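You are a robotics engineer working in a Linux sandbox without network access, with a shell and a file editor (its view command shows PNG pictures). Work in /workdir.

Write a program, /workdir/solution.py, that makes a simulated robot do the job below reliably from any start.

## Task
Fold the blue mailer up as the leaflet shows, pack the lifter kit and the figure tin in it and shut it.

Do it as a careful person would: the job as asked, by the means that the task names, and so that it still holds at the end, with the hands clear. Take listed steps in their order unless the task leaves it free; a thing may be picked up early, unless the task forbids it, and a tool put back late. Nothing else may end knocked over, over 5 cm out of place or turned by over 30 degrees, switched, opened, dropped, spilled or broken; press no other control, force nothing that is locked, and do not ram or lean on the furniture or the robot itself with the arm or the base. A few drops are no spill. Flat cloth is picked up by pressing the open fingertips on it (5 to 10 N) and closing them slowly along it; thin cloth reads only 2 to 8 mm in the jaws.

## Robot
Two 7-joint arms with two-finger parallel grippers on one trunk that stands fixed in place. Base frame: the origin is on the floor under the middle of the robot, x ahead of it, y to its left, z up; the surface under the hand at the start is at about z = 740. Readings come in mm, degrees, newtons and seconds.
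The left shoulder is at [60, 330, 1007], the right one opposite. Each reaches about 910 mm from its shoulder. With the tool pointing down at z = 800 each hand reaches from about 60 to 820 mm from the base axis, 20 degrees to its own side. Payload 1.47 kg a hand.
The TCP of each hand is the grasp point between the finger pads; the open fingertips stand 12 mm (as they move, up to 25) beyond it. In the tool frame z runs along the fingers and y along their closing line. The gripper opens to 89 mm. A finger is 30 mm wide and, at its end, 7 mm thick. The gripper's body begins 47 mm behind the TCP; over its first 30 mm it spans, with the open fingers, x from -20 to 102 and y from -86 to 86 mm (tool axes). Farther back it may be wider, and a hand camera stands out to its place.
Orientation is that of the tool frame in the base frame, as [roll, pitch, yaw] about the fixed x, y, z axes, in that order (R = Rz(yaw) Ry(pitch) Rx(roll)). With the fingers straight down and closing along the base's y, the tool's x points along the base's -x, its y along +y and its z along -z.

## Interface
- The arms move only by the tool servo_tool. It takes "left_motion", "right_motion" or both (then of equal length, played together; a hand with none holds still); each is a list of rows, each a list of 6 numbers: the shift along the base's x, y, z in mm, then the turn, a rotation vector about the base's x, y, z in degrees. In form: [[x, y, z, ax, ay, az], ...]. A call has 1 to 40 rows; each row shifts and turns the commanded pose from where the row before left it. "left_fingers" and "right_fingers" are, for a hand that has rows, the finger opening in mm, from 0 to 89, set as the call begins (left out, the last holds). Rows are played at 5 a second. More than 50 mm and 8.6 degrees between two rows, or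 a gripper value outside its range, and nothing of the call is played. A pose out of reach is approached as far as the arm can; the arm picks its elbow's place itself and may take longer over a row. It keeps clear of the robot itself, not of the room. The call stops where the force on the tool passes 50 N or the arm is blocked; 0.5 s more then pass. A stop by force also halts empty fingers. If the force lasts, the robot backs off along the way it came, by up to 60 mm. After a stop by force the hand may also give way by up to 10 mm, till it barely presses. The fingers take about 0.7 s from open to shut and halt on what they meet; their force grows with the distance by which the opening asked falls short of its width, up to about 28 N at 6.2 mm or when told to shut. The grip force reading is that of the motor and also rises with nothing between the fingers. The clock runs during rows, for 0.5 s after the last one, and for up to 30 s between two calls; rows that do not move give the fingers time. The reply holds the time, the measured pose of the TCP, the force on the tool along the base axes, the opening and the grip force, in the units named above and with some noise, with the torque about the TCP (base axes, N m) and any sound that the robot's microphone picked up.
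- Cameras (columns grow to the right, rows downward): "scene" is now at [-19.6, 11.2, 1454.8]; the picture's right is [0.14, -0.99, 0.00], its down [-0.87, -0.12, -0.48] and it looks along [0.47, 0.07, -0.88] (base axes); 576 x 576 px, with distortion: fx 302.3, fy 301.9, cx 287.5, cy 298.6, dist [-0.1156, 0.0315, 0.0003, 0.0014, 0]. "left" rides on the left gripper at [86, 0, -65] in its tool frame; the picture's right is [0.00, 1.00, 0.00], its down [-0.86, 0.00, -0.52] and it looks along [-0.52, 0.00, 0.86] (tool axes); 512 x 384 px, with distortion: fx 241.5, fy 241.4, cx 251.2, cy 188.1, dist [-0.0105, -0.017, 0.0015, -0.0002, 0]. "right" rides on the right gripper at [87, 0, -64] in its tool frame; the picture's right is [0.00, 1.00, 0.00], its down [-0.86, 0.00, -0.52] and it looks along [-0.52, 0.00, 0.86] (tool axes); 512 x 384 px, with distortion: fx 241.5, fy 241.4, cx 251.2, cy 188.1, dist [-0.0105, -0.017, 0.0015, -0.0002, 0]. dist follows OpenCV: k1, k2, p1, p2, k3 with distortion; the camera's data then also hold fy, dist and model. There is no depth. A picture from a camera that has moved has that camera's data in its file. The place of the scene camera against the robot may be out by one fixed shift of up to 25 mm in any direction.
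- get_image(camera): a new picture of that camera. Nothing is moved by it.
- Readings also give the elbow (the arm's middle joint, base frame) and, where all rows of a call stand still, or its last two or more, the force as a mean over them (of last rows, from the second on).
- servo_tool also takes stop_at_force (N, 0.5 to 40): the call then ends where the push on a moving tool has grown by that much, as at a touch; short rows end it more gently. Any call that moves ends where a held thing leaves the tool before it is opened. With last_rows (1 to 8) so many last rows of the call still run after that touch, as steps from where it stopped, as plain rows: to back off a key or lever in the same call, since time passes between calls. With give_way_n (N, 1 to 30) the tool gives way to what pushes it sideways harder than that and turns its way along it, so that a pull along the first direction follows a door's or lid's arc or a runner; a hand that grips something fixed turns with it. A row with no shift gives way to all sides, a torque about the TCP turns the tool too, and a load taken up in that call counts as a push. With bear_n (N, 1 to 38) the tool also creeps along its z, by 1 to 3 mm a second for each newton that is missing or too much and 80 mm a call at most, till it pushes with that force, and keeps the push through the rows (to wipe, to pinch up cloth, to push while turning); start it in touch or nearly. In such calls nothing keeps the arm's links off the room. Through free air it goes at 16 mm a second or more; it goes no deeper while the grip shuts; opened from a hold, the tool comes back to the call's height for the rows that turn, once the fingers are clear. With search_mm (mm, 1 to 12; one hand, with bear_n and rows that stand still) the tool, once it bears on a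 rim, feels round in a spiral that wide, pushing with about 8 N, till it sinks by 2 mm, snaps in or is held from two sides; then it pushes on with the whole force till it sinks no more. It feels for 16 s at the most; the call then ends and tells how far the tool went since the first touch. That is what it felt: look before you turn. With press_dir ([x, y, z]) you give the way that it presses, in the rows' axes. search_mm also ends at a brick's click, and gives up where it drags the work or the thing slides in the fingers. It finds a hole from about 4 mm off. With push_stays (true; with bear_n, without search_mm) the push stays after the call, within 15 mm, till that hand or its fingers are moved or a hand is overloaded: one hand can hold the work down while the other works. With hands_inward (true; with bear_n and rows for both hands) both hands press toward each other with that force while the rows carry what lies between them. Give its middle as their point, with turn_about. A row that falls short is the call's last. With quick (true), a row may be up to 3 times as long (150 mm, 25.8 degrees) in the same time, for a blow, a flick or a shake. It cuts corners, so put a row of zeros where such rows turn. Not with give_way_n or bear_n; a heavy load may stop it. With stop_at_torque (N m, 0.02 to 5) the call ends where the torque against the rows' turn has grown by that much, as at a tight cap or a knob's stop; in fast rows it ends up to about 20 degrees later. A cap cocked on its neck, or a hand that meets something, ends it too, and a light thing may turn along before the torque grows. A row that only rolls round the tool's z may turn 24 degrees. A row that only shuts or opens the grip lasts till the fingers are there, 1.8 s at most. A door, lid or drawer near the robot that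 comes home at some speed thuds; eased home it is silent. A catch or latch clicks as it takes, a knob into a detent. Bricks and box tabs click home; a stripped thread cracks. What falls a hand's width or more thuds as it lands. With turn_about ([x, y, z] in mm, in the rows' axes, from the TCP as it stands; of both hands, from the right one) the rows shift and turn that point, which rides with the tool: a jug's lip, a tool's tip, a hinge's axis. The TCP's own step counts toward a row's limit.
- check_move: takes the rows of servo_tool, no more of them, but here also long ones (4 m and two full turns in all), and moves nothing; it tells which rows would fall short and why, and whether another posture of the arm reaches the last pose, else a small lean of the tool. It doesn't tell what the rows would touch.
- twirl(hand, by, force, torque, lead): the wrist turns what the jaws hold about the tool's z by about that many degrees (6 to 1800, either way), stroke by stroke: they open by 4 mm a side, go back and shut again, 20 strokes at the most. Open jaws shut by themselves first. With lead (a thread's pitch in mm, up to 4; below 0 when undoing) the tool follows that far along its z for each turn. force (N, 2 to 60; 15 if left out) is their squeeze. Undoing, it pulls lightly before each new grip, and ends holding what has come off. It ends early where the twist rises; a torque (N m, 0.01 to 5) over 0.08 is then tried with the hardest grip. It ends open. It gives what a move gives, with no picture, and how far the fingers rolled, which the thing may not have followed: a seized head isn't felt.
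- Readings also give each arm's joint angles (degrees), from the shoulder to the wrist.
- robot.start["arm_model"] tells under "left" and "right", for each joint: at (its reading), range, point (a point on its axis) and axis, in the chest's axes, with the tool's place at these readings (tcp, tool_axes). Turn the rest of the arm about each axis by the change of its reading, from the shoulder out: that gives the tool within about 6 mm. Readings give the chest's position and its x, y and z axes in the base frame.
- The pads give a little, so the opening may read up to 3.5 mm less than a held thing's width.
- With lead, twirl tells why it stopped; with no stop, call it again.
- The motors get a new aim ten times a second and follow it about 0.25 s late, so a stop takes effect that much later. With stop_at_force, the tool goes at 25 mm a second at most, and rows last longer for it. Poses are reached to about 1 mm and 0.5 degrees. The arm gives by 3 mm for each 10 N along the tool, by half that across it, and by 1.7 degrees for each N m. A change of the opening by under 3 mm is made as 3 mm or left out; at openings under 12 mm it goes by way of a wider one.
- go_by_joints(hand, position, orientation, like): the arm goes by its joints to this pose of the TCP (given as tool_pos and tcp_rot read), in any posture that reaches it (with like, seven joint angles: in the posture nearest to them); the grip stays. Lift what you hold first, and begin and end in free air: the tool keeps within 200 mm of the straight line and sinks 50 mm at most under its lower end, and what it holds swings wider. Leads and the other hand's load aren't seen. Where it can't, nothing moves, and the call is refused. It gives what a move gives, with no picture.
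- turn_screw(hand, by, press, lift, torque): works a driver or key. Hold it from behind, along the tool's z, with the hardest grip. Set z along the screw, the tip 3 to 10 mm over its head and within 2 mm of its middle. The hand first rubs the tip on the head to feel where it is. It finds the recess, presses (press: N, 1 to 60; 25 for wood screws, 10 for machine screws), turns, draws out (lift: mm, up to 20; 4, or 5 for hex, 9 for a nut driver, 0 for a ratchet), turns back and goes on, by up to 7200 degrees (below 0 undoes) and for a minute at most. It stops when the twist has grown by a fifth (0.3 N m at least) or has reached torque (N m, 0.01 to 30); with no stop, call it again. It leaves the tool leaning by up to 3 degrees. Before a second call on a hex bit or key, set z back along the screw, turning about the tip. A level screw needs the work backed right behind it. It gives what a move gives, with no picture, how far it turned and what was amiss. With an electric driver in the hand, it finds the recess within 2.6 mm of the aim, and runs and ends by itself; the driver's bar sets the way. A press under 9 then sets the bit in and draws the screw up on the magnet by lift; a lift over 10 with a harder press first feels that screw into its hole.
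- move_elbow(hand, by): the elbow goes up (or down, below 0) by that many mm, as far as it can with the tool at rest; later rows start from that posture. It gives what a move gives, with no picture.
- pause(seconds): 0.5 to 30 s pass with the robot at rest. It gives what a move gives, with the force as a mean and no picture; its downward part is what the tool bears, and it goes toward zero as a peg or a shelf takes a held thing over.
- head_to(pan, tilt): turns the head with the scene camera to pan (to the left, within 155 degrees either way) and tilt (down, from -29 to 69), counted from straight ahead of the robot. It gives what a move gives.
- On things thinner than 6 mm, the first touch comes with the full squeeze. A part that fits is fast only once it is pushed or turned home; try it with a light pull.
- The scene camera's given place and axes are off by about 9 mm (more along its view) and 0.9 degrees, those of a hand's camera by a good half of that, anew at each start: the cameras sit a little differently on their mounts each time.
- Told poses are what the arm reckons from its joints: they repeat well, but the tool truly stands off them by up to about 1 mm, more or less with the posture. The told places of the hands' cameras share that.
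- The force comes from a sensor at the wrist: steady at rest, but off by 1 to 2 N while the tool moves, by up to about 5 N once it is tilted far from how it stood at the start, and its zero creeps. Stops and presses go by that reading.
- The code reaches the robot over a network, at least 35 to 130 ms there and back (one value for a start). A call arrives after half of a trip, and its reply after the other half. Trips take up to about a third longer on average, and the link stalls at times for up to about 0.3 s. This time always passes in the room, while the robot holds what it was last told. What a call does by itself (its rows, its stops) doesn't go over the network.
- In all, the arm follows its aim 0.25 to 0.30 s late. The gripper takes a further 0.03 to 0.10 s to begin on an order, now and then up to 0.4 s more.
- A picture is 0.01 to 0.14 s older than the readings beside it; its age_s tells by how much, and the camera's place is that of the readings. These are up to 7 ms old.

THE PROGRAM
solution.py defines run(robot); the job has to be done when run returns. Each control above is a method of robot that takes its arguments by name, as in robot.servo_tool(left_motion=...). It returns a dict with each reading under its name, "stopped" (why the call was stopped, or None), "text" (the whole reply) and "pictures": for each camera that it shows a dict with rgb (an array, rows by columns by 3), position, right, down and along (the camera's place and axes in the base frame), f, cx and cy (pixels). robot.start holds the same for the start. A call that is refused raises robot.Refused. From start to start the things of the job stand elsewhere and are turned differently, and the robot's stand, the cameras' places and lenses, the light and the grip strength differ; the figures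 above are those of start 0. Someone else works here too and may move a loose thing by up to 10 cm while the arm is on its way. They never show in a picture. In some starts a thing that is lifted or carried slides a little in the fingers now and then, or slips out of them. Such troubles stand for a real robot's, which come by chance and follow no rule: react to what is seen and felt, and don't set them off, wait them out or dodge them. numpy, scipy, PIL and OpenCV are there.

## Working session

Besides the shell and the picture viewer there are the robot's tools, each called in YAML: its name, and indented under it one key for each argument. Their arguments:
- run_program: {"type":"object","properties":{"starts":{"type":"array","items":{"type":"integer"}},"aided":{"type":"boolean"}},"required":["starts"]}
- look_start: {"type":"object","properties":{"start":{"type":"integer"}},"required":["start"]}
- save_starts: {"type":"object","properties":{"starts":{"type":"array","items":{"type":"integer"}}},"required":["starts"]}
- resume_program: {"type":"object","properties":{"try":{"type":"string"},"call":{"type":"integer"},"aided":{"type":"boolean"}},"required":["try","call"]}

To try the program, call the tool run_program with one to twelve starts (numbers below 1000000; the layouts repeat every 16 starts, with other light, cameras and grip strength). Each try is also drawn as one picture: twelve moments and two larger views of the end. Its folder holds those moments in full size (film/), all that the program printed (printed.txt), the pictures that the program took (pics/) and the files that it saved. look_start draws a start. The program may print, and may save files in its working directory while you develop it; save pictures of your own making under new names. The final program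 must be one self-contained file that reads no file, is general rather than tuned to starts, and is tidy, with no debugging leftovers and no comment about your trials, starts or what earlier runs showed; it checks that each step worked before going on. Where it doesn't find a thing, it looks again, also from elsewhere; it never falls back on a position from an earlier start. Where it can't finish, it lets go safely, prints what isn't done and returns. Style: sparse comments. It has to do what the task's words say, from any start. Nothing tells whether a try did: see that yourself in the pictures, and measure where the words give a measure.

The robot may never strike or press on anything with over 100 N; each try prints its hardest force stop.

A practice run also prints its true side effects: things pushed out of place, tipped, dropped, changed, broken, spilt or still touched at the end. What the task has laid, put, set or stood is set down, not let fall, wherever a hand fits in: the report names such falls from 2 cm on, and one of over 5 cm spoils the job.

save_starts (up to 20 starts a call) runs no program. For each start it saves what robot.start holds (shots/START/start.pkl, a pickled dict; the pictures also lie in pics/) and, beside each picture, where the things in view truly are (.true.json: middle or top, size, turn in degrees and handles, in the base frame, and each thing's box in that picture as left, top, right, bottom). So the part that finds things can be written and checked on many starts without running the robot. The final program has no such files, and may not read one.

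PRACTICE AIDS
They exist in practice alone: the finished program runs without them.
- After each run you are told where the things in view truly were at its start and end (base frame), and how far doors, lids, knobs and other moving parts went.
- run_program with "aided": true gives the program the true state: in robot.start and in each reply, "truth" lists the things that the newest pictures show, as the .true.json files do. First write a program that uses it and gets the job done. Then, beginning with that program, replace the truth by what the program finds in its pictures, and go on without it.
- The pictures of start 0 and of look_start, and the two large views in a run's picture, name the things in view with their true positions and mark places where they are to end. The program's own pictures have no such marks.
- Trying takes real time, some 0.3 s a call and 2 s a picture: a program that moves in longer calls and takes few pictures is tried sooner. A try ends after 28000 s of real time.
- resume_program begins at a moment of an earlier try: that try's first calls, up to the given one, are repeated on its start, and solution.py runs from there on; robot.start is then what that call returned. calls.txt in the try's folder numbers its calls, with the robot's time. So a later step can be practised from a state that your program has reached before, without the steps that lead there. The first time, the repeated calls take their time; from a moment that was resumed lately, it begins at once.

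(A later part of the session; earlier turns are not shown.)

```bash
cd /workdir; cat src/b_eyes.py; cat src/z_dev.py; cat build.sh; cat dev/show.sh dev/mkexp.py
```

```text
class Eyes:
    """Keeps the mailer's place and hinge angles, by fitting the card to the edges in pictures."""

    CAMERAS = "left", "right", "scene"

    def __init__(self, robot):
        self.robot, self.card = robot, Card()
        self.place = vec(400, 150, 0)
        self.angles = dict.fromkeys(self.card.names, 0)
        self.mounts = np.zeros((3, 7))
        self.tints = dict.fromkeys(self.CAMERAS, 0.66)
        self.fixed = set()
        self.survey, self.goods = [], {}
        self.inland = self.room = None

    def frame(self):
        return vec(*self.place[:2], TABLE), turn(Z, self.place[2])

    def state(self):
        return np.r_[self.place, list(self.angles.values())]

    def keep(self, state):
        self.place = state[:3]
        self.angles.update(zip(self.card.names, state[3:]))

    def view(self, camera):
        picture = self.robot.get_image(camera=camera)["pictures"][camera]
        return View(camera, picture, self.mounts[self.CAMERAS.index(camera)], self.tints[camera])

    def fit(self, views, state, slack, play, reaches):
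        """Robust least squares; `slack` and `play` tell how far the state and the mounts may be expected to be out."""
        size = len(state)
        start = np.r_[state, self.mounts.ravel()]
        now, stiffness = start.copy(), np.r_[slack, np.ravel(play)] ** -2.0
        for reach in reaches:
            rotations, shifts = folded = self.card.fold(now[:size])
            axes = np.einsum("nij,nj->ni", rotations, self.card.axes)
            pivots = np.einsum("nij,nj->ni", rotations, self.card.pivots) + shifts
            normal, pull = np.diag(stiffness), stiffness * (start - now)
            for view in views:
                match, (eye, sight) = view.match(self.card, folded, reach), view.pose()
                moment = np.radians(np.cross(match.points, match.gain))
                slope, first = np.zeros((len(moment), len(now))), size + 7 * self.CAMERAS.index(view.camera)
                slope[:, :2] = match.gain[:, :2]
                slope[:, 2] = moment[:, 2] - np.radians(np.cross(vec(*now[:2], 0), match.gain)[:, 2])
                slope[:, 3:size] = moment @ axes.T - np.radians(match.gain @ np.cross(axes, pivots).T)
                slope[:, 3:size] *= self.card.carries[match.panel, :-1]
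                slope[:, first:first + 7] = np.c_[-match.gain @ sight, (np.radians(np.cross(eye, match.gain)) - moment) @ sight,
                                                  np.ones(len(moment))]
                weight = 0.3 * match.merit / (1 + (4 * match.offset / reach) ** 2)
                normal += slope.T @ (weight[:, None] * slope)
                pull += slope.T @ (weight * match.offset)
            now += np.linalg.solve(normal, pull)
            self.mounts[:] = now[size:].reshape(3, 7)
        return now[:size]

    def support(self, views, state, reach=3):
        """How many edge points the pictures bear out, and how many they deny."""
        folded = self.card.fold(state)
        matches = [view.match(self.card, folded, reach) for view in views]
        return sum(match.merit.sum() for match in matches), sum(match.against.sum() for match in matches)

    def search(self, views, state, yaws):
        """The place at which the card's shadow, cast from each camera onto the table, covers most blue."""
        maps = [view.from_above(view.layers[..., 1] - view.layers[..., 2]) for view in views]
        best = -np.inf, state
        for yaw in yaws:
            rotations, shifts = self.card.fold(np.r_[state[:2], yaw, state[3:]])
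            score = 0
            for view, seen in zip(views, maps):
                eye, shadow = view.pose()[0], np.zeros((201, 201), np.float32)
                for outline, rotation, shift in zip(self.card.outlines, rotations, shifts):
                    rays = outline @ rotation.T + shift - eye
                    flat = eye[:2] + rays[:, :2] * (eye[2] - TABLE) / np.maximum(-rays[:, 2:], 30) - state[:2]
                    cv2.fillPoly(shadow, [np.int32(np.round(flat[:, ::-1] / CELL + 100))], 1)
                score = score + cv2.filter2D(seen, -1, shadow, borderType=cv2.BORDER_CONSTANT)
            cell = np.unravel_index(score[:170].argmax(), score.shape)
            if score[cell] > best[0]:
                best = score[cell], np.r_[GRID[cell][:2], yaw, state[3:]]
        return best[1]

    def find_blank(self):
        self.mounts[:] = 0
        for pan, tilt in ((12, 60), (-15, 55), (40, 55)):
            self.robot.head_to(pan=pan, tilt=tilt)
            view = self.view("scene")
            state = self.search([view], self.state(), range(-180, 180, 4))
            state = self.fit([view], state, [10, 10, 5] + [1e-3] * len(self.angles), np.full((3, 7), 1e-3), (8, 6, 4, 4))
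            borne_out, denied = self.support([view], state, 5)
            if borne_out > max(90, 2 * denied):
                self.keep(state)
                self.survey = [view]
                return
        raise Failed("the flat mailer is not to be seen")

    def collect(self, camera):
        self.survey.append(self.view(camera))

    def calibrate(self):
        """Finds how the cameras sit on their mounts, and the card's tint in each; returns whether all views agree."""
        fixed, hands = [1e-3] * len(self.angles), self.survey[1:-1]
        play = [[5, 5, 5, 0.6, 0.6, 0.6, 1]] * 2 + [[20, 20, 20, 1, 1, 1, 0.3]]
        state = self.search(hands, self.state(), self.place[2] + np.arange(-6, 7, 2))
        self.mounts[2, :3] += self.survey[0].pose()[1].T @ np.r_[(state - self.state())[:2], 0]
        state = self.fit(self.survey, state, [30, 30, 10] + fixed, play, (14, 14, 10, 10, 7, 5, 4, 3, 3, 3))
        self.keep(state)
        origin, axes = self.frame()
        face = origin + np.moveaxis(np.mgrid[-100:250:10, -60:61:10, 3:4], 0, -1)[:, :, 0] @ axes.T
        for camera in self.CAMERAS:
            tints = np.ravel([sample(view.tint, view.project(face)) for view in self.survey if view.camera == camera])
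            self.tints[camera] = float(np.median(tints[(tints > 0) & (tints < 0.85)]))
        return all(borne_out > 3 * denied for borne_out, denied in (self.support([view], state) for view in self.survey))

    def scan(self, views, state, hinge):
        index = 3 + self.card.names.index(hinge)
        angles = state[index] + np.arange(-150, 151, 1.5 if hinge in ("back", "lid") else 3)
        best = -np.inf, state
        for angle in angles[(angles > (-110 if hinge == "lid" else -12)) & (angles < 125)]:
            trial = state.copy()
            trial[index] = angle
            score = np.subtract(*self.support(views, trial, 5)) - 0.04 * abs(angle - state[index])
            if score > best[0]:
                best = score, trial
        return best[1]

    def refine(self, views, state, hinges):
        slack = [8, 8, 4] + [8 if name in hinges else 0.01 if name in self.fixed else 2.5 for name in self.angles]
        play = [[0.7, 0.7, 0.7, 0.1, 0.1, 0.1, 0.2]] * 2 + [[4, 4, 4, 0.3, 0.3, 0.3, 0.2]]
        mounts = self.mounts.copy()
        state = self.fit(views, state, slack, play, (9, 7))
        for hinge in hinges:
            state = self.scan(views, state, hinge)
        self.mounts[:] = mounts
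        state = self.fit(views, state, slack, play, (8, 6, 4, 3, 3, 3))
        support = self.support(views, state)
        self.mounts[:] = mounts
        return state, *support

    def track(self, hinges):
        """Measures the mailer anew; the named hinges may stand anywhere. Returns whether it was found."""
        views, expected = [self.view(camera) for camera in self.CAMERAS], self.state()
        best = self.refine(views, expected, hinges)
        for loose in hinges, [name for name in self.angles if name in hinges or name not in self.fixed]:
            if best[1] > max(220, 7 * best[2]):
                break
            other = self.refine(views, self.search(views, expected, expected[2] + np.arange(-40, 41, 4)), loose)
            if other[1] - other[2] > 1.1 * (best[1] - best[2]) + 15:
                best = other
        self.quality = best[1:]
        if best[1] < max(100, 2.5 * best[2]):
            return False
        self.keep(best[0])
        return True

    def spot(self, name, view, foot=10):
        """Fits the thing's rounded box to the patch of its colour: its foot's middle and its heading, or None."""
        size, eye = vec(*GOODS[name]), view.pose()[0]
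        redness, yellowness = np.moveaxis(-np.diff(np.log(view.rgb + 4)), 2, 0)
        if name == "lifter kit":
            mask, radius = (yellowness > 0.55) & (yellowness > redness + 0.38) & (redness > -0.1), 1
        else:
            mask, radius = (redness > 0.35) & (redness > yellowness + 0.12), 2.5
        _, labels = cv2.connectedComponents(cv2.dilate(np.uint8(mask), np.ones((3, 3))))
        corners = (np.argwhere(np.ones((2, 2, 2))) - 0.5) * (size - 2 * radius) + size * Z / 2
        ways = np.array([cos(np.arange(0, 360, 10)), sin(np.arange(0, 360, 10))])
        best = 1.5, None
        for label in np.flatnonzero(np.bincount(labels[mask], minlength=1) > 60):
            pixels = cv2.convexHull(np.float32(np.argwhere((labels == label) & mask)[:, ::-1]))[:, 0]
            rays = view.rays(pixels)
            top = eye + rays * (TABLE + foot + size[2] - eye[2]) / np.minimum(rays[:, 2:], -0.05)
            middle, sides, angle = cv2.minAreaRect(np.float32(top[:, :2]))
            if not 0.6 < max(sides) / size[0] < 1.6 or read_map(self.inland, vec(*middle)) < 0:
                continue

            def misses(guess):
                points = guess[:3] + corners @ turn(Z, guess[3]).T
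                rounding = radius * view.picture["f"] / np.linalg.norm(points - eye, axis=1, keepdims=True)
                gaps = (view.project(points) @ ways + rounding).max(0) - (pixels @ ways).max(0) - guess[4]
                return np.r_[gaps / (1 + gaps ** 2) ** 0.25, (guess[2] - TABLE - foot) / 4, 2 * (guess[4] - 0.5)]

            found = least_squares(misses, [*middle, TABLE + foot, angle + 90 * (sides[0] < sides[1]), 0.5])
            if np.linalg.norm(found.fun) / 6 < best[0]:
                best = np.linalg.norm(found.fun) / 6, (found.x[:3], found.x[3])
        self.miss = best[0]
        return best[1]

    def find_good(self, name, cameras, foot=10):
        for camera in cameras:
            found = self.spot(name, self.view(camera), foot)
            if found:
                self.goods[name] = found
                return True
        return False

    def map_table(self):
        """Notes, from the survey's scene picture, how far each spot lies from the table's edge and from other things."""
        view = self.survey[0]
        red, green, blue = np.moveaxis(np.log(view.from_above(view.rgb) + 4), 2, 0)
        origin, axes = self.frame()
        blank = np.uint8(self.card.panel_at((GRID - origin) @ axes) >= 0)
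        near = cv2.distanceTransform(1 - blank, cv2.DIST_L2, 3) * CELL
        off = [part - np.median(part[(near > 10) & (near < 60)]) for part in (red - green, green - blue, green)]
        wood = (np.abs(off[0]) < 0.14) & (np.abs(off[1]) < 0.25) & (off[2] > -0.6)
        wood = cv2.morphologyEx(np.uint8(wood), cv2.MORPH_OPEN, np.ones((3, 3))) > 0
        _, labels = cv2.connectedComponents(np.uint8(wood | (near < 10)), connectivity=4)
        free = labels == labels[blank > 0][0]
        table = np.zeros_like(blank)
        cv2.fillConvexPoly(table, cv2.convexHull(np.argwhere(free & wood)[:, ::-1].astype(np.int32)), 1)
        things = cv2.morphologyEx(table & ~free, cv2.MORPH_OPEN, np.ones((7, 7)))
        self.inland, self.room = depth_map(table), depth_map(1 - things)
        for name in GOODS:
            self.goods[name] = self.spot(name, view)

    def clear_place(self, flat):
        """The place that suits the arms best, with room for the card and the hands."""
        places = np.moveaxis(np.mgrid[300:481:10, 50:281:10, -12:13:2], 0, -1).reshape(-1, 3).astype(float)
        x, y, yaw = places.T

        def lack(depths, points, margin):
            u, v = np.transpose(points)[..., None]
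            spots = np.stack([x + u * cos(yaw) - v * sin(yaw), y + u * sin(yaw) + v * cos(yaw)], -1)
            return np.maximum(margin - read_map(depths, spots).min(0), 0)

        goods = np.zeros(GRID.shape[:2], np.uint8)
        for name, found in self.goods.items():
            if found:
                goods |= (np.abs((GRID - found[0]) @ turn(Z, found[1]))[..., :2] < np.divide(GOODS[name][:2], 2)).all(-1)
        end = 270 if flat else 215
        reach = [(u, v) for u in (-50, 0, 50) for v in (-228, 228)] + [(end, v) for v in (-70, 0, 70)]
        reach += [(u, v) for u in (-110, 110, 190) for v in (-135, 135)]
        cost = lack(self.room, reach, 14) + lack(self.inland, [(-DEPTH, -WIDTH), (-DEPTH, WIDTH)], 30)
        if not flat:
            cost += lack(depth_map(1 - goods), [(-60, -290), (-24, -290), (12, -290), (-90, -240), (90, -240)], 15)
        strain = ((x - 420) / 15) ** 2 + ((y - 140) / 30) ** 2 + ((yaw - 2) / 2) ** 2
        return places[np.argmin(3 * cost + strain + np.hypot(x - self.place[0], y - self.place[1]) / 20)]




# ---- development shim ----
import sys, pickle, time
np.set_printoptions(precision=1, suppress=True, linewidth=200)
def truth_name(h):
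    if isinstance(h,str): return {'front':'front wall','back':'back wall','lid':'lid','tuck':'tuck flap','floor':'blue mailer'}[h]
    s=HAND[h[1]]
    if h[0]=='ear': return f"{s} {'back' if h[2]>0 else 'front'} ear"
    return s+' '+{'outer':'outer wall','top':'wall top','inner':'inner wall','wing':'lid wing'}[h[0]]
def short(h): return h if isinstance(h,str) else h[0][:3]+'LR'[h[1]<0]+('' if len(h)<3 else 'bf'[h[2]<0])
class Spy:
    def __init__(s,robot):
        s.r=robot; s.start=robot.start; s.Refused=robot.Refused; s.n=0; s.rec=[]; s.log=[]; s.job=None; s.T={}; s.stamp={}; s.looks=[]; s.snap={'maps':None}
    def where(s):
        f=sys._getframe(2); w=[]
        while f:
            if f.f_locals.get('self').__class__.__name__=='Job' and f.f_code.co_name not in('look','insist','work','track'): w.append(f'{f.f_code.co_name}:{f.f_lineno}')
            f=f.f_back
        return '<'.join(w[:1]+w[1:][-1:])
    def __getattr__(s,name):
        def call(**kw):
            try: o=getattr(s.r,name)(**kw)
            except s.Refused as e: print('!!Refused',name,str(e)[:200]); raise
            s.n+=1; w=s.where(); j=s.job; e=j.eyes
            s.snap[s.n]=dict(state=e.state(),mounts=e.mounts.copy(),tints=dict(e.tints),fixed=set(e.fixed),goods=dict(e.goods),holder=j.holder,aim=None if o.get('stopped') or 'bear_n' in kw else dict(j.arms.aim))
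            if e.room is not None: s.snap['maps']=s.snap['maps'] or [np.int16(np.clip(m,-100,100)) for m in(e.inland,e.room)]
            if name=='get_image':
                T={t['name'].replace('blue mailer ',''):t for t in o.get('truth') or []}; s.T.update(T); s.stamp.update({k:s.n for k in T})
                s.rec.append(dict(n=s.n,cam=kw['camera'],where=w,truth=T,angles=dict(s.job.angles),place=np.array(s.job.eyes.place),reply={k:v for k,v in o.items() if k.startswith(('left_','right_'))}))
                if o.get('heard'): print(s.n,'heard',o['heard'])
            elif name in('go_by_joints','move_elbow'): print(s.n,w,name,kw['hand'],np.round(o[kw['hand']+'_joint angles']).astype(int),o[kw['hand']+'_elbow'],'!!'+o['stopped'] if o['stopped'] else '')
            elif name=='servo_tool':
                s.log.append(dict(n=s.n,where=w,kw=kw,o={k:v for k,v in o.items() if k not in('pictures','truth')}))
                a=s.job.arms; t=''
                for side,h in HAND.items():
                    if h+'_motion' in kw:
                        p=a.axes.T@(np.array(o[h+'_tool_pos'])-a.origin)
                        t+=f" {h[0]}{p} e{p-a.pose(side)[0]} F{a.axes.T@o[h+'_ft_force']} w{o[h+'_gripper_width']} j{np.round(o[h+'_joint angles']).astype(int)}"
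                x=[l for l in o['text'].split('\n') if 'out of reach' in l or 'heard' in l]
                st=o['stopped'] and ('touch' if 'stop_at_force' in kw and 'limit' not in o['stopped'] and 'left the' not in o['stopped'] else '!!'+o['stopped'][:110])
                print(s.n,w,t,st or '',*['!!'+l[:200] if 'reach' in l else l for l in x])
            return o
        return call
_track=Eyes.track
def track(self,h):
    s=self.robot; before=self.state(); t0=time.process_time(); r=_track(self,h)
    new={k:t for k,t in s.T.items() if s.stamp[k]>s.n-3}; m=new.get('blue mailer')
    err=m and np.r_[self.place[:2]-m['centre'][:2],self.place[2]-m['yaw']-90]
    tr={k:new.get(truth_name(k),{}).get('now',np.nan) for k in self.angles}
    s.snap[s.n]['state']=self.state()
    s.looks.append(dict(n=s.n,before=before,after=self.state(),hinges=list(h),fixed=set(self.fixed),mounts=self.mounts.copy(),tints=dict(self.tints),truth=new,ok=r))
    print(s.n,'LOOK' if r else '!!LOOK',s.where(),self.place,'err',err,'q',np.round(self.quality).astype(int),' '.join(f"{short(k)}{'*'*(k in h)}={a:.0f}/{tr[k]:.0f}" for k,a in self.angles.items() if (k in h and (len(h)<6 or abs(a)>4)) or abs(a-tr[k])>5),m and m['tilt'] and f"tilt={m['tilt']}" or '',f'{time.process_time()-t0:.0f}s')
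    return r
Eyes.track=track
_spot=Eyes.spot
def spot(self,name,view,foot=10):
    f=_spot(self,name,view,foot); t=self.robot.T.get(name)
    print(self.robot.n,'SPOT',name,view.camera,f and (f[0],round(f[1]%180)),f'miss {self.miss:.2f}','err',f and t and (f[0]-t['centre']+[0,0,t['size'][2]/2],round((f[1]-t['yaw']+90)%180-90,1)))
    return f
Eyes.spot=spot
_cal=Eyes.calibrate
def calibrate(self):
    r=_cal(self); print('CALIB',r,self.place,self.mounts.round(1).tolist(),{k:round(v,2) for k,v in self.tints.items()},[tuple(int(x) for x in self.support([v],self.state())) for v in self.survey]); return r
Eyes.calibrate=calibrate
_clear=Eyes.clear_place
def clear_place(self,flat):
    r=_clear(self,flat); print('PLACE',flat,self.place,'->',r); return r
Eyes.clear_place=clear_place
_init=Job.__init__
def init(self,robot): robot.job=self; _init(self,robot)
Job.__init__=init
_run=run
def run(robot):
    s=Spy(robot)
    try: _run(s)
    finally:
        for k in('rec','log','looks','snap'): pickle.dump(getattr(s,k),open(k+'.pkl','wb'))
        print('.'*1480)
#!/bin/sh
# usage: build.sh [dev] [experiment file]
cd /workdir; cat src/a_head.py src/b_model.py src/b_eyes.py src/c_arms.py src/d_steps.py ${1:+src/z_dev.py} $2 > solution.py; python3 -c "import ast;ast.parse(open('solution.py').read())"
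#!/bin/sh
# show.sh RUN from to [j]
if [ -n "$4" ]; then F='s/xxxx//'; else F='s/ j\[[^]]*\]//g'; fi
awk -v a=$2 -v b=$3 '{ if ($1+0>0) n=$1+0; if (n>=a && n<=b) print }' /workdir/runs/$1/printed.txt | grep -v '^\.\.\.\.' | sed -E "$F; s/  +/ /g; s/\[ /[/g; s/ out of reach, approached as far as the arm can//; s/\(1 is at the shoulder\)//; s/np.float64//g; s/array//g" | cut -c1-${W:-230}
"""mkexp.py RUN CALL expfile: builds solution.py that restores the Job's state at that call and runs work() from expfile."""
import sys,pickle,base64,zlib,os,numpy as np
run,n,f=sys.argv[1],int(sys.argv[2]),sys.argv[3]; d=f'/workdir/runs/{run}/'
if os.path.exists(d+'snap.pkl'):
    S=pickle.load(open(d+'snap.pkl','rb')); st=dict(S[n]); st['maps']=S['maps']
else:
    L=[l for l in pickle.load(open(d+'looks.pkl','rb')) if l['n']<=n][-1]
    st=dict(state=L['after'],mounts=L['mounts'],tints=L['tints'],fixed=L['fixed'],goods={},holder=None,aim=None,maps=None)
blob=base64.b64encode(zlib.compress(pickle.dumps(st))).decode()
open('/tmp/exp.py','w').write(f'''
import base64,zlib
def restore(self):
    st=pickle.loads(zlib.decompress(base64.b64decode("{blob}"))); e=self.eyes
    e.keep(st['state']); e.mounts[:]=st['mounts']; e.tints=st['tints']; e.fixed=st['fixed']; e.goods=st['goods']; self.holder=st['holder']
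    if st['maps']: e.inland,e.room=(np.float32(m) for m in st['maps'])
    if st['aim']: self.arms.aim=st['aim']
    self.arms.origin,self.arms.axes=e.frame(); self.robot.n={n}
def peek(self,cam='scene'):
    self.robot.get_image(camera=cam); T=self.robot.rec[-1]['truth']; m=T.get('blue mailer',{{}})
    print('   TRUE',m.get('centre'),m.get('yaw'),'tilt',m.get('tilt'),{{k:t['now'] for k,t in T.items() if abs(t.get('now',0))>2}})
'''+open(f).read()+'''
def _work(self):
    restore(self)
    try: work(self)
    except Failed as e: print('FAILED',e)
Job.work=_work
''')
os.system('/workdir/build.sh dev /tmp/exp.py')
```

```bash
cd /workdir; ls runs | tail -20; ls runs/057_start226 runs/057_start226/film; W=175 dev/show.sh 057_start226 205 290
```

```text
046_start9
047_start9
048_start13
049_start13
050_start0
050_start11
050_start2
050_start5
051_start2
052_start5
053_start5
055_start208
055_start209
055_start210
055_start213
056_start210
057_start224
057_start226
057_start229
057_start232
runs/057_start226:
calls.txt
film
film.png
log.pkl
looks.pkl
pics
printed.txt
rec.pkl
snap.pkl
solution.py

runs/057_start226/film:
00_0s.png
01_51s.png
02_99s.png
03_176s.png
04_260s.png
05_332s.png
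06_416s.png
07_457s.png
08_541s.png
09_630s.png
10_639s.png
11_697s.png
207 LOOK confirm:724<roll_side:999 [421.7 229.8 1.9] err [0.7 -0.2 -0.1] q [645 13] 0s
208 pinch:753<roll_side:999 r[107.3 -34.5 208.7] e[-0.1 0.5 0.1] F[-0.8 0. 0.6] w70.0 
209 pinch:754<roll_side:999 r[107.5 -34.8 208.9] e[0. 0.2 0.3] F[-0.4 0. 1.7] w2.9 
210 hold_tuck:977<roll_side:999 r[51.5 -34.7 216.3] e[0. 0.3 0.3] F[0.1 0.5 2.7] w2.9 
213 LOOK hold_tuck:979<roll_side:999 [419.6 230. 1.8] err [0.6 -0. -0.2] q [539 36] 0s
214 get_ready:740<roll_side:1002 go_by_joints left [-125 47 94 129 -5 74 -165] [-20.0, 533.9, 1209.2] 
215 roll_side:1003 l[-24.5 247. 81.6] e[-0.5 -1.2 0.5] F[1.1 -0.4 -1.1] w0.0 
216 roll_side:1004 l[-23.7 249.4 33. ] e[0.3 1.2 -0.1] F[1.3 -0.5 -0.9] w0.0 r[53.2 -52.2 229.5] e[-0.5 0.3 -0.3] F[-1. -0.5 0.3] w2.9 
217 roll_side:1005 l[-23.6 219.7 29.7] e[0.4 2.4 0.5] F[1.8 2.3 -1.3] w0.0 
218 roll_side:1006 r[55.7 -36.9 222.1] e[2. -1.9 8.1] F[-0.2 -7.2 11.1] w3.1 
219 roll_side:1007 l[-23.9 140.8 126.6] e[0.1 1.3 0. ] F[1.4 -0.1 -2. ] w0.0 
220 roll_side:1008 l[-36.9 136.8 114.3] e[0.1 0.7 -0.1] F[1.4 0.2 -1.8] w49.6 
221 roll_side:1009 l[-24.5 71.6 90.9] e[-0.5 0.4 0.5] F[0.6 -0.2 2.5] w49.6 
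222 roll_side:1011 l[-23.9 84.5 33.3] e[0.1 -0.5 0.6] F[0. -2.7 4.2] w50.4 
223 roll_side:1016 l[-23.7 81.4 34.2] e[0.3 -1.6 1.5] F[-0.7 -5.4 6.8] w29.5 
224 roll_side:1016 l[-23.1 83.6 34.8] e[0.9 0.6 2.1] F[-1.3 -0.7 10.4] w19.2 
225 roll_side:1016 l[-23.5 85.5 34.2] e[0.5 0.5 1.5] F[0.3 -2.1 7.4] w9.2 
226 roll_side:1018 l[-24. 85.5 34.3] e[-0. 0.5 1.6] F[0.3 0.1 0.4] w40.0 
227 roll_side:1019 l[-25. 86. 103.1] e[-1. 1. -0.9] F[0. 0.2 0.4] w40.0 
228 roll_side:1020 l[-24.8 86. 103.4] e[0.2 -0. 0.3] F[0.1 -0.1 0.4] w0.0 
229 roll_side:1021 l[-23.2 84.7 96. ] e[0.8 -0.3 0.6] F[0.3 -0. 0.9] w0.0 
230 roll_side:1022 l[-22.7 84.3 90. ] e[1.3 -0.7 5.6] F[-2.7 -0. 14.7] w0.0 heard: click
231 roll_side:1023 l[-23.8 85.1 109.5] e[0.2 0.1 0.1] F[0.2 -0. 0.5] w0.0 
232 rest:734<roll_side:1026 l[-23.7 230.2 200.5] e[0.3 0.2 0.5] F[0.3 -0.3 0.4] w0.0 
233 rest:736<roll_side:1026 go_by_joints left [-125 33 94 122 16 86 -117] [14.2, 487.8, 1254.8] 
234 rest:737<roll_side:1026 l[-14.2 200.1 259.9] e[-0.2 -0.1 0.1] F[1.8 -0.8 -1.9] w88.8 
235 roll_side:1027 r[54.1 -35.1 215.5] e[0.4 -0. -0.5] F[-0. -0.3 1.6] w2.9 
238 LOOK roll_side:1030 [420.3 229.3 1.9] err [1.3 0.3 -0.1] q [437 32] outL*=90/90 0s
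239 let_go:758<roll_side:999 r[53.3 -34.2 215.1] e[0.2 0.2 -0.9] F[-0.3 -0.3 0.1] w69.6 
240 rest:734<roll_side:999 r[50.1 -169.7 268.8] e[0.1 0.3 -1.2] F[-0.2 -0.4 0.2] w69.6 
241 rest:736<roll_side:999 go_by_joints right [-64 52 103 144 -14 16 -49] [202.0, -509.0, 1197.0] 
242 rest:737<roll_side:999 r[-26.3 -199.4 260.1] e[0.3 0.6 0.1] F[-0.1 -0.3 0.7] w88.3 
245 LOOK hold_tuck:974<roll_side:999 [420. 229.7 2. ] err [1. 0.7 -0. ] q [605 5] lid*=0/0 1s
246 pinch:751<roll_side:999 l[54.4 62.5 264.2] e[0.7 -0. 0.6] F[1.5 -0.1 -0.9] w70.0 
249 LOOK confirm:724<roll_side:999 [420.1 230.1 2. ] err [1.1 1.1 -0. ] q [599 98] 4s
250 pinch:753<roll_side:999 l[53.3 36.1 215.6] e[-0.5 1.1 -0.4] F[1.3 -0.4 -0.9] w70.0 
251 pinch:754<roll_side:999 l[53.3 36.2 215.7] e[-0.5 1.2 -0.3] F[1.1 -0.3 -0.9] w2.9 
252 hold_tuck:977<roll_side:999 l[51.3 36. 215.6] e[-0.2 1. -0.4] F[1.2 -0.4 -0.9] w2.9 
255 LOOK hold_tuck:979<roll_side:999 [419. 229.6 2.3] err [1. 0.6 0.3] q [562 65] 0s
256 get_ready:740<roll_side:1002 go_by_joints right [-61 49 94 143 -23 21 -106] [213.0, -495.0, 1202.0] 
257 roll_side:1003 r[-23.7 -247.8 80.5] e[0.3 0.3 -0.6] F[-0.5 -0.4 0.5] w0.0 
258 roll_side:1004 l[52.3 60.9 220.4] e[-0.5 0.9 -0.2] F[1.3 -0.9 -1.2] w2.9 r[-25. -248.3 33.4] e[-1. -0.1 0.3] F[-0.5 -0.3 0.2] w0.0 
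259 roll_side:1005 r[-24.5 -217.6 29.3] e[-0.5 -0.4 0.1] F[-0.5 -0.7 0. ] w0.0 
260 roll_side:1006 l[53.2 36.9 215.6] e[0.5 1.7 1.6] F[1.3 1.8 3.3] w2.9 
261 roll_side:1007 r[-24.8 -139.6 127. ] e[-0.8 -0.1 0.4] F[-0. -1.1 0. ] w0.0 
262 roll_side:1008 r[-37.8 -136.8 114.5] e[-0.8 -0.7 0.1] F[-0.9 -1.4 0.6] w49.6 
263 roll_side:1009 r[-23.9 -69.4 93.7] e[0.1 1.8 3.3] F[-0.9 0.3 3.7] w52.4 
264 roll_side:1011 r[-20.7 -75.6 54. ] e[3.3 9.4 21.3] F[-0.8 3. 28.8] w49.9 
265 roll_side:1016 r[-20.5 -74.7 54. ] e[3.5 8.3 21.3] F[-0.9 1.2 28.6] w30.4 
266 roll_side:1016 r[-20.5 -75.1 53.7] e[3.5 7.9 21. ] F[-1.6 0.3 28.5] w29.2 
267 roll_side:1016 r[-20.6 -76.3 53.3] e[3.4 8.7 20.6] F[-1.5 1.3 28.6] w26.8 
Trouble: the right wall is not between the jaws
268 let_go:758<retreat:772 r[-20.6 -76.8 52.2] e[-0. -0.5 -1.1] F[-1.1 2.4 25.4] w46.8 
269 rest:734<retreat:772 r[-28.7 -178.4 249.1] e[-3.8 -8.4 -20.9] F[-0.3 0. -0.2] w46.8 
270 rest:736<retreat:772 go_by_joints right [-64 52 103 144 -14 16 -49] [201.9, -509.0, 1197.9] 
271 rest:737<retreat:772 r[-28. -199.2 259.6] e[0. 0.1 -0.3] F[-0.1 -0.1 0.8] w88.8 
272 let_go:758<retreat:772 l[52.9 35.5 213.6] e[1.3 0.2 1.5] F[1.1 -0.3 -1. ] w22.8 
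273 rest:734<retreat:772 l[50.8 170.6 271.7] e[0.8 0.6 1.7] F[1.5 -0.7 -1.1] w22.8 
274 rest:736<retreat:772 go_by_joints left [-125 29 93 122 19 87 -120] [21.9, 474.9, 1263.9] 
275 rest:737<retreat:772 l[-12.2 200.2 259.6] e[-0.1 -0.2 -0.2] F[2.2 -0.9 -1.9] w88.8 
278 LOOK take_stock:776 [409.5 229.6 1.8] err [0.5 0.6 -0.2] q [478 53] front*=88/nan back*=88/nan lid*=10/11 earRf*=4/87 earRb*=31/nan winR*=73/75 outR*=67/67 topR*=104/69 in
279 rest:734<take_stock:779 l[-4.5 199.8 259.6] e[0. 0. 0.] F[2.1 -0.7 -2. ] w88.8 r[-16.7 -199.7 259.6] e[0. 0. 0.] F[-0.1 -0.2 0.4] w88.8 
280 rest:736<take_stock:779 go_by_joints left [-128 32 96 123 17 87 -119] [9.2, 479.9, 1259.0] 
281 rest:736<take_stock:779 go_by_joints right [-66 51 104 145 -14 16 -48] [198.1, -510.1, 1198.9] 
282 rest:737<take_stock:779 l[-13.8 200.1 260. ] e[-0.1 -0.7 0.1] F[1.9 -0.8 -2.2] w88.8 r[-25.8 -199.2 259.7] e[0.2 0.1 0.1] F[-0.1 -0.7 0.3] w88.8 
285 LOOK gather:784<take_stock:779 [408.9 229.8 1.7] err [-0.1 0.8 -0.3] q [480 47] earRf=3/87 topR=104/69 innR=89/40 0s
286 pinch:751<roll_side:999 l[24.8 63. 261.9] e[0.1 0.5 0.5] F[1.2 -0.6 -0.9] w69.6 
289 LOOK confirm:724<roll_side:999 [407.6 229.8 1.8] err [-1.4 0.8 -0.2] q [503 64] topR=104/69 innR=89/40 0s
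290 pinch:753<roll_side:999 l[30.9 35.3 214.4] e[-0.5 0.3 -0.3] F[1.4 -0.4 -1. ] w69.6 
```

```bash
cd /workdir; cat dev/x3.py; cat dev/ed.py; cat dev/mont.py | head -30; for r in 224 229 232; do echo == $r; grep -E "LOOK|!!|Trouble|Not done|PLACE" runs/057_start$r/printed.txt | sed -E 's/  +/ /g' | cut -c1-200 | sed -n '1,48p' | tail -28; done
```

```text
def work(self):
    arms=self.arms; peek(self)
    away=backed(arms.pose(RIGHT),70); here=arms.pose(RIGHT)
    for k in (10,20,35,70):
        arms.fly(RIGHT,[backed(here,k)]); peek(self)
    arms.fly(RIGHT,[(vec(away[0][0],-170,270),away[1])]); peek(self)
    self.rest({RIGHT:[]}); peek(self)
D,A,E,H,M=('/workdir/src/'+n+'.py' for n in('d_steps','c_arms','b_eyes','a_head','b_model'))
def sub(path,old,new,count=1):
    s=open(path).read(); assert s.count(old)>=1,(path,old); open(path,'w').write(s.replace(old,new) if count==0 else s.replace(old,new,count))
def between(path,a,b,new):
    s=open(path).read(); i=s.index(a); j=s.index(b,i); open(path,'w').write(s[:i]+new+s[j:])
import sys
from PIL import Image, ImageDraw
import os
def mont(files,out,cols=2,scale=1.0,rot=0,crop=None):
    ims=[]
    for f in files:
        im=Image.open(f).convert('RGB')
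        if crop: im=im.crop(crop)
        if rot: im=im.rotate(rot,expand=True)
        im=im.resize((int(im.width*scale),int(im.height*scale)),Image.LANCZOS)
        ImageDraw.Draw(im).text((3,3),os.path.basename(f),fill=(255,255,0))
        ims.append(im)
    W=max(i.width for i in ims);H=max(i.height for i in ims)
    rows=(len(ims)+cols-1)//cols
    M=Image.new('RGB',(W*cols,H*rows))
    for i,im in enumerate(ims): M.paste(im,((i%cols)*W,(i//cols)*H))
    M.save(out)
if __name__=='__main__':
    import argparse
    a=argparse.ArgumentParser(); a.add_argument('files',nargs='+'); a.add_argument('-o',default='/tmp/m.png'); a.add_argument('-c',type=int,default=2); a.add_argument('-s',type=float,default=1); a.add_argument('-r',type=float,default=0); a.add_argument('--crop',type=int,nargs=4)
    x=a.parse_args(); mont(x.files,x.o,x.c,x.s,x.r,x.crop)
== 224
139 LOOK confirm:724<fold_ears:954 [390.4 201.4 1.8] err [-0.6 1.4 -0.2] q [248 38] back*=78/79 5s
164 LOOK fold_ears:962 [390.4 201. 2.1] err [-0.6 1. 0.1] q [737 56] front*=85/nan back*=75/nan earRf*=94/94 earRb*=90/90 7s
168 LOOK confirm:724<fold_ears:946 [392. 200.1 2.2] err [1. 0.1 0.2] q [488 65] front*=84/85 0s
174 LOOK fold_ears:949 [392.1 200.4 2.1] err [ 0.1 -0.6 0.1] q [412 50] back*=74/75 1s
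196 LOOK fold_ears:962 [390.7 200.5 2.1] err [-0.3 0.5 0.1] q [761 8] front*=85/nan back*=75/nan earLf*=88/86 earLb*=90/90 1s
200 LOOK confirm:724<roll_side:999 [391.6 200.4 2.1] err [0.6 0.4 0.1] q [649 12] 0s
206 LOOK hold_tuck:979<roll_side:999 [385.5 200.6 1.8] err [-0.5 1.6 -0.2] q [536 29] topR=7/1 5s
231 LOOK roll_side:1030 [388.7 199.1 2. ] err [-0.3 1.1 -0. ] q [484 119] earLb=83/89 outL*=91/90 topL=18/92 innL=67/88 winR=81/70 5s
238 LOOK hold_tuck:974<roll_side:999 [387.9 199. 2.1] err [-1.1 -0. 0.1] q [621 10] lid*=0/0 1s
242 LOOK confirm:724<roll_side:999 [387.9 199.4 2.2] err [-1.1 0.4 0.2] q [619 63] 0s
248 LOOK hold_tuck:979<roll_side:999 [385.5 198.5 2.3] err [-0.5 0.5 0.3] q [569 62] 0s
Trouble: the right wall is not between the jaws
271 LOOK take_stock:776 [379.2 198.9 2.2] err [-0.8 -0.1 0.2] q [521 19] front*=88/nan back*=89/nan lid*=9/11 earRf*=94/89 earRb*=33/nan winR*=76/76 outR*=62/63 topR*=97/62 innR*=56/49 3s
278 LOOK gather:784<take_stock:779 [379. 198.7 2.4] err [-1. -0.3 0.4] q [540 20] topR=96/62 innR=56/49 0s
282 LOOK confirm:724<roll_side:999 [378.7 199.5 2.4] err [-1.3 0.5 0.4] q [501 93] topR=95/62 innR=55/49 4s
288 LOOK hold_tuck:979<roll_side:999 [376.4 201.2 2.4] err [ 0.4 2.2 -0.6] q [464 78] winR=94/76 tilt=5 4s
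Trouble: the right wall is not between the jaws
311 LOOK take_stock:776 [378.8 200. 2.4] err [-1.2 0. 0.4] q [564 6] front*=88/nan back*=88/nan lid*=9/10 earRf*=31/94 earRb*=43/nan winR*=69/69 outR*=52/52 topR*=65/63 innR*=51/54 3s
318 LOOK gather:784<take_stock:779 [379.2 200. 2.4] err [-0.8 0. 0.4] q [566 6] earRf=31/94 0s
322 LOOK confirm:724<roll_side:999 [379.1 200.5 2.4] err [-0.9 0.5 0.4] q [520 102] 4s
328 LOOK hold_tuck:979<roll_side:999 [376.7 201. 2.4] err [2.7 3. 0.4] q [449 165] lid=5/10 tilt=6 4s
Trouble: the right wall is not between the jaws
351 LOOK take_stock:776 [384.1 200.3 2.3] err [-0.9 0.3 0.3] q [572 8] front*=88/nan back*=88/nan lid*=9/10 earRf*=27/94 earRb*=41/nan winR*=70/70 outR*=50/50 topR*=75/66 innR*=41/50 3s
358 LOOK gather:784<take_stock:779 [383.9 200.4 2.3] err [-1.1 0.4 0.3] q [576 7] earRf=27/94 topR=75/66 innR=41/50 0s
362 LOOK confirm:724<roll_side:999 [383.8 200.9 2.4] err [-1.2 0.9 0.4] q [518 118] topR=74/66 innR=42/50 3s
368 LOOK hold_tuck:979<roll_side:999 [380.2 201.6 2.2] err [1.2 2.6 0.2] q [491 117] innR=91/50 tilt=6 3s
Trouble: the right wall is not between the jaws
Not done (it has not worked in four attempts): right wall, right wing, left wing, tuck flap, packing the kit, packing the tin, shutting the lid
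== 229
179 LOOK hold_tuck:979<roll_side:999 [412.2 148.2 1.3] err [-0.8 -0.8 -0.7] q [598 12] 0s
Trouble: the left wall is not between the jaws
202 LOOK take_stock:776 [408.9 149.2 2.4] err [-0.1 -0.8 -0.6] q [782 5] front*=85/nan back*=82/nan earLf*=87/86 earLb*=92/91 earRf*=83/83 earRb*=85/85 winR*=63/64 4s
209 LOOK gather:784<take_stock:779 [408.8 149.2 2.5] err [-0.2 -0.8 -0.5] q [781 3] 0s
213 LOOK confirm:724<roll_side:999 [408.9 148.9 2.4] err [-0.1 -1.1 -0.6] q [644 116] 4s
219 LOOK hold_tuck:979<roll_side:999 [403.7 148. 2.4] err [-0.3 -1. -0.6] q [584 12] 0s
244 LOOK roll_side:1030 [407.8 147. 2.4] err [-1.2 -1. -0.6] q [556 4] outL*=89/90 0s
251 LOOK hold_tuck:974<roll_side:999 [408.2 147.4 2.6] err [-0.8 -0.6 -0.4] q [690 6] lid*=0/1 1s
255 LOOK confirm:724<roll_side:999 [408.5 147.7 2.6] err [-0.5 -0.3 -0.4] q [658 32] 0s
261 LOOK hold_tuck:979<roll_side:999 [408.8 147.7 3. ] err [-0.2 -0.3 0. ] q [611 40] 0s
270 roll_side:1011 r[-20. -62.2 87.5] e[ 4. 22.8 54.8] F[-1.8 -1.7 3.8] w49.6 j[ 3 34 56 112 -40 53 -104] !!stopped in row 10 (right hand): the force on the tool passed its limit at 56 N (the readings
Trouble: stopped in row 10 (right hand): the force on the tool passed its limit at 56 N (the readings are from after the stop); the commanded pose is now the measured one
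281 LOOK take_stock:776 [407.7 148.3 2.6] err [-0.3 -0.7 -0.4] q [670 8] front*=89/nan back*=90/nan earRf*=85/85 earRb*=89/nan winR*=66/66 outR*=47/48 3s
288 LOOK gather:784<take_stock:779 [407.8 148.5 2.6] err [-0.2 -0.5 -0.4] q [665 10] 0s
292 LOOK confirm:724<roll_side:999 [407.9 149. 2.7] err [-0.1 0. -0.3] q [645 35] 0s
298 LOOK hold_tuck:979<roll_side:999 [407.1 148.8 2.7] err [ 0.1 -0.2 -0.3] q [596 34] 0s
Trouble: the right wall is not between the jaws
321 LOOK take_stock:776 [404.2 148.5 2.6] err [ 0.2 -0.5 -0.4] q [567 17] front*=89/nan back*=89/nan lid*=11/12 earRf*=37/86 earRb*=14/nan winR*=81/81 outR*=60/59 topR*=103/55 innR*=5/59 3s
328 LOOK gather:784<take_stock:779 [404.2 148.3 2.6] err [ 0.2 -0.7 -0.4] q [573 16] earRf=38/86 topR=102/55 innR=5/59 0s
332 LOOK confirm:724<roll_side:999 [404.3 148.8 2.6] err [ 0.3 -0.2 -0.4] q [532 29] topR=101/55 innR=3/59 0s
338 LOOK hold_tuck:979<roll_side:999 [403.6 151.9 2.4] err [ 5.6 2.9 -0.6] q [403 131] lid=4/12 innR=1/59 tilt=8 4s
Trouble: the right wall is not between the jaws
361 LOOK take_stock:776 [407.9 148.8 2.8] err [-0.1 -1.2 -0.2] q [592 4] front*=89/nan back*=89/nan lid*=10/12 topL=90/85 earRf*=28/85 earRb*=47/nan winR*=71/71 outR*=54/53 topR*=92/62 innR*=19/54 3s
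368 LOOK gather:784<take_stock:779 [407.7 148.7 2.9] err [-0.3 -1.3 -0.1] q [613 4] topL=90/85 earRf=29/85 topR=92/62 innR=19/54 0s
372 LOOK confirm:724<roll_side:999 [408.1 149.5 2.9] err [ 0.1 -0.5 -0.1] q [581 16] topL=90/85 topR=91/62 innR=18/54 0s
378 LOOK hold_tuck:979<roll_side:999 [406.6 149.7 2.8] err [ 4.6 0.7 -0.2] q [514 44] lid=0/11 topL=90/85 innR=16/54 tilt=7 0s
Trouble: the right wall is not between the jaws
Not done (it has not worked in four attempts): right wall, right wing, left wing, tuck flap, packing the kit, packing the tin, shutting the lid
== 232
PLACE False [424.8 131.4 2.4] -> [420. 130. 2.]
163 LOOK confirm:724<fold_ears:954 [427.4 124.6 2. ] err [ 7.4 -4.4 0. ] q [221 27] back*=70/72 1s
182 LOOK fold_ears:962 [419.9 129.7 1.8] err [-0.1 0.7 -0.2] q [727 97] front*=85/nan back*=61/nan earRf*=80/81 earRb*=98/99 1s
186 LOOK confirm:724<fold_ears:946 [420.9 129.1 1.8] err [ 0.9 0.1 -0.2] q [488 76] front*=85/85 5s
192 LOOK fold_ears:949 [421.7 128.3 1.6] err [0.7 0.3 0.6] q [441 64] back*=60/62 6s
214 LOOK fold_ears:962 [420.6 129.4 1.7] err [-0.4 0.4 0.7] q [748 29] front*=86/nan back*=76/nan earLf*=87/86 earLb*=92/91 winL=-5/0 1s
218 LOOK confirm:724<roll_side:999 [419. 129.1 1.7] err [-2. 0.1 0.7] q [713 32] 0s
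224 LOOK hold_tuck:979<roll_side:999 [414. 129. 2.1] err [-0. -0. 0.1] q [535 49] 0s
249 LOOK roll_side:1030 [416.1 127.7 2.1] err [0.1 0.7 0.1] q [439 63] outL*=90/90 5s
256 LOOK hold_tuck:974<roll_side:999 [416.5 128.5 2.3] err [-0.5 0.5 0.3] q [636 4] lid*=-0/1 1s
260 LOOK confirm:724<roll_side:999 [416.3 128.7 2.4] err [-0.7 0.7 0.4] q [608 41] 0s
266 LOOK hold_tuck:979<roll_side:999 [414.1 127.8 2.7] err [-0.9 0.8 -0.3] q [558 37] 0s
Trouble: the right wall is not between the jaws
289 LOOK take_stock:776 [402.3 127.8 2.5] err [-0.7 0.8 0.5] q [537 9] front*=88/nan back*=89/nan lid*=11/13 earRf*=73/87 earRb*=36/nan winR*=76/77 outR*=66/66 topR*=98/65 innR*=7/45 3s
296 LOOK gather:784<take_stock:779 [402.2 127.9 2.5] err [-0.8 0.9 0.5] q [531 13] earRf=72/87 topR=98/65 innR=7/45 0s
300 LOOK confirm:724<roll_side:999 [402.4 128.1 2.4] err [-0.6 1.1 0.4] q [494 32] topR=98/65 innR=7/45 0s
306 LOOK hold_tuck:979<roll_side:999 [400.2 128.6 2.6] err [7.2 3.6 0.6] q [426 64] lid=3/12 innR=3/45 tilt=9 3s
Trouble: the right wall is not between the jaws
329 LOOK take_stock:776 [404.8 127.9 2.4] err [-0.2 0.9 0.4] q [592 6] front*=88/nan back*=88/nan lid*=9/10 earRf*=30/85 earRb*=47/nan winR*=65/66 outR*=54/54 topR*=92/69 innR*=19/46 3s
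336 LOOK gather:784<take_stock:779 [404.6 128. 2.4] err [-0.4 1. 0.4] q [583 8] earRf=30/85 topR=91/69 innR=20/46 0s
340 LOOK confirm:724<roll_side:999 [404.8 128. 2.4] err [-0.2 1. 0.4] q [542 30] topR=90/69 innR=19/46 0s
346 LOOK hold_tuck:979<roll_side:999 [402.5 130.1 2.4] err [ 4.5 3.1 -0.6] q [416 78] lid=4/11 innR=17/46 tilt=7 4s
Trouble: the right wall is not between the jaws
369 LOOK take_stock:776 [399.3 127.8 2.5] err [-2.7 0.8 0.5] q [596 21] front*=112/nan back*=86/nan lid*=10/10 earRf*=26/84 earRb*=5/nan winR*=67/68 outR*=44/43 topR*=91/71 innR*=26/49 3s
376 LOOK gather:784<take_stock:779 [398.9 128. 2.6] err [-3.1 1. 0.6] q [598 20] earRf=27/84 topR=91/71 innR=26/49 0s
380 LOOK confirm:724<roll_side:999 [401.2 128.1 2.6] err [-0.8 1.1 0.6] q [543 47] topR=90/71 innR=26/49 3s
386 LOOK hold_tuck:979<roll_side:999 [398.2 129.2 2.4] err [2.2 2.2 0.4] q [486 39] lid=4/10 innR=23/49 tilt=6 0s
Trouble: the right wall is not between the jaws
```

```bash
cd /workdir; ls runs/057_start226/pics | tr '\n' ' '; python3 dev/mont.py runs/057_start226/pics/25[345]*.png runs/057_start226/pics/27[678]*.png -c 3 -o /tmp/m.png
```

```text
000_left.json 000_left.png 000_right.json 000_right.png 000_scene.json 000_scene.png 007_scene.json 007_scene.png 009_left.json 009_left.png 012_left.json 012_left.png 014_left.json 014_left.png 018_right.json 018_right.png 021_right.json 021_right.png 023_right.json 023_right.png 026_scene.json 026_scene.png 032_left.json 032_left.png 033_right.json 033_right.png 034_scene.json 034_scene.png 038_left.json 038_left.png 039_right.json 039_right.png 040_scene.json 040_scene.png 044_left.json 044_left.png 045_right.json 045_right.png 046_scene.json 046_scene.png 065_left.json 065_left.png 066_right.json 066_right.png 067_scene.json 067_scene.png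 086_left.json 086_left.png 087_right.json 087_right.png 088_scene.json 088_scene.png 101_left.json 101_left.png 102_right.json 102_right.png 103_scene.json 103_scene.png 117_left.json 117_left.png 118_right.json 118_right.png 119_scene.json 119_scene.png 121_left.json 121_left.png 122_right.json 122_right.png 123_scene.json 123_scene.png 133_left.json 133_left.png 134_right.json 134_right.png 135_scene.json 135_scene.png 140_left.json 140_left.png 141_right.json 141_right.png 142_scene.json 142_scene.png 153_left.json 153_left.png 154_right.json 154_right.png 155_scene.json 155_scene.png 157_left.json 157_left.png 158_right.json 158_right.png 159_scene.json 159_scene.png 163_left.json 163_left.png 164_right.json 164_right.png 165_scene.json 165_scene.png 167_scene.json 167_scene.png 168_scene.json 168_scene.png 170_left.json 170_left.png 171_right.json 171_right.png 172_scene.json 172_scene.png 198_left.json 198_left.png 199_right.json 199_right.png 200_scene.json 200_scene.png 202_left.json 202_left.png 203_right.json 203_right.png 204_scene.json 204_scene.png 208_left.json 208_left.png 209_right.json 209_right.png 210_scene.json 210_scene.png 232_left.json 232_left.png 233_right.json 233_right.png 234_scene.json 234_scene.png 236_left.json 236_left.png 237_right.json 237_right.png 238_scene.json 238_scene.png 242_left.json 242_left.png 243_right.json 243_right.png 244_scene.json 244_scene.png 268_left.json 268_left.png 269_right.json 269_right.png 270_scene.json 270_scene.png 275_left.json 275_left.png 276_right.json 276_right.png 277_scene.json 277_scene.png 279_left.json 279_left.png 280_right.json 280_right.png 281_scene.json 281_scene.png 285_left.json 285_left.png 286_right.json 286_right.png 287_scene.json 287_scene.png 309_left.json 309_left.png 310_right.json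 310_right.png 311_scene.json 311_scene.png 316_left.json 316_left.png 317_right.json 317_right.png 318_scene.json 318_scene.png 320_left.json 320_left.png 321_right.json 321_right.png 322_scene.json 322_scene.png 326_left.json 326_left.png 327_right.json 327_right.png 328_scene.json 328_scene.png 350_left.json 350_left.png 351_right.json 351_right.png 352_scene.json 352_scene.png 357_left.json 357_left.png 358_right.json 358_right.png 359_scene.json 359_scene.png 361_left.json 361_left.png 362_right.json 362_right.png 363_scene.json 363_scene.png 367_left.json 367_left.png 368_right.json 368_right.png 369_scene.json 369_scene.png 391_left.json 391_left.png 392_right.json 392_right.png 393_scene.json 393_scene.png 398_left.json 398_left.png 399_right.json 399_right.png 400_scene.json 400_scene.png 402_left.json 402_left.png 403_right.json 403_right.png 404_scene.json 404_scene.png 408_left.json 408_left.png 409_right.json 409_right.png 410_scene.json 410_scene.png Traceback (most recent call last):
  File "/workdir/dev/mont.py", line 21, in <module>
    x=a.parse_args(); mont(x.files,x.o,x.c,x.s,x.r,x.crop)
                      ~~~~^^^^^^^^^^^^^^^^^^^^^^^^^^^^^^^^
  File "/workdir/dev/mont.py", line 7, in mont
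    im=Image.open(f).convert('RGB')
       ~~~~~~~~~~^^^
    fp = builtins.open(filename, "rb")
FileNotFoundError: [Errno 2] No such file or directory: 'runs/057_start226/pics/25[345]*.png'
```

```bash
cd /workdir; sed -n '238,268p' runs/057_start226/calls.txt | cut -c1-150; python3 dev/mont.py runs/057_start226/pics/24[234]*.png runs/057_start226/pics/26[89]*.png runs/057_start226/pics/270*.png -c 3 -o /tmp/m.png
```

```text
238 437.3 s get_image
239 439.6 s servo_tool
240 441.5 s servo_tool
241 443.0 s go_by_joints
242 444.2 s servo_tool
243 444.4 s get_image
244 444.5 s get_image
245 444.6 s get_image
246 447.0 s servo_tool
247 447.1 s get_image
248 447.3 s get_image
249 447.4 s get_image
250 452.4 s servo_tool
251 454.4 s servo_tool
252 456.1 s servo_tool
253 456.2 s get_image
254 456.4 s get_image
255 456.5 s get_image
256 458.6 s go_by_joints
257 460.0 s servo_tool
258 461.4 s servo_tool
259 462.9 s servo_tool
260 464.8 s servo_tool
261 469.0 s servo_tool
262 470.9 s servo_tool
263 476.6 s servo_tool
264 480.6 s servo_tool
265 482.1 s servo_tool
266 483.8 s servo_tool
267 485.3 s servo_tool
268 486.9 s servo_tool
```

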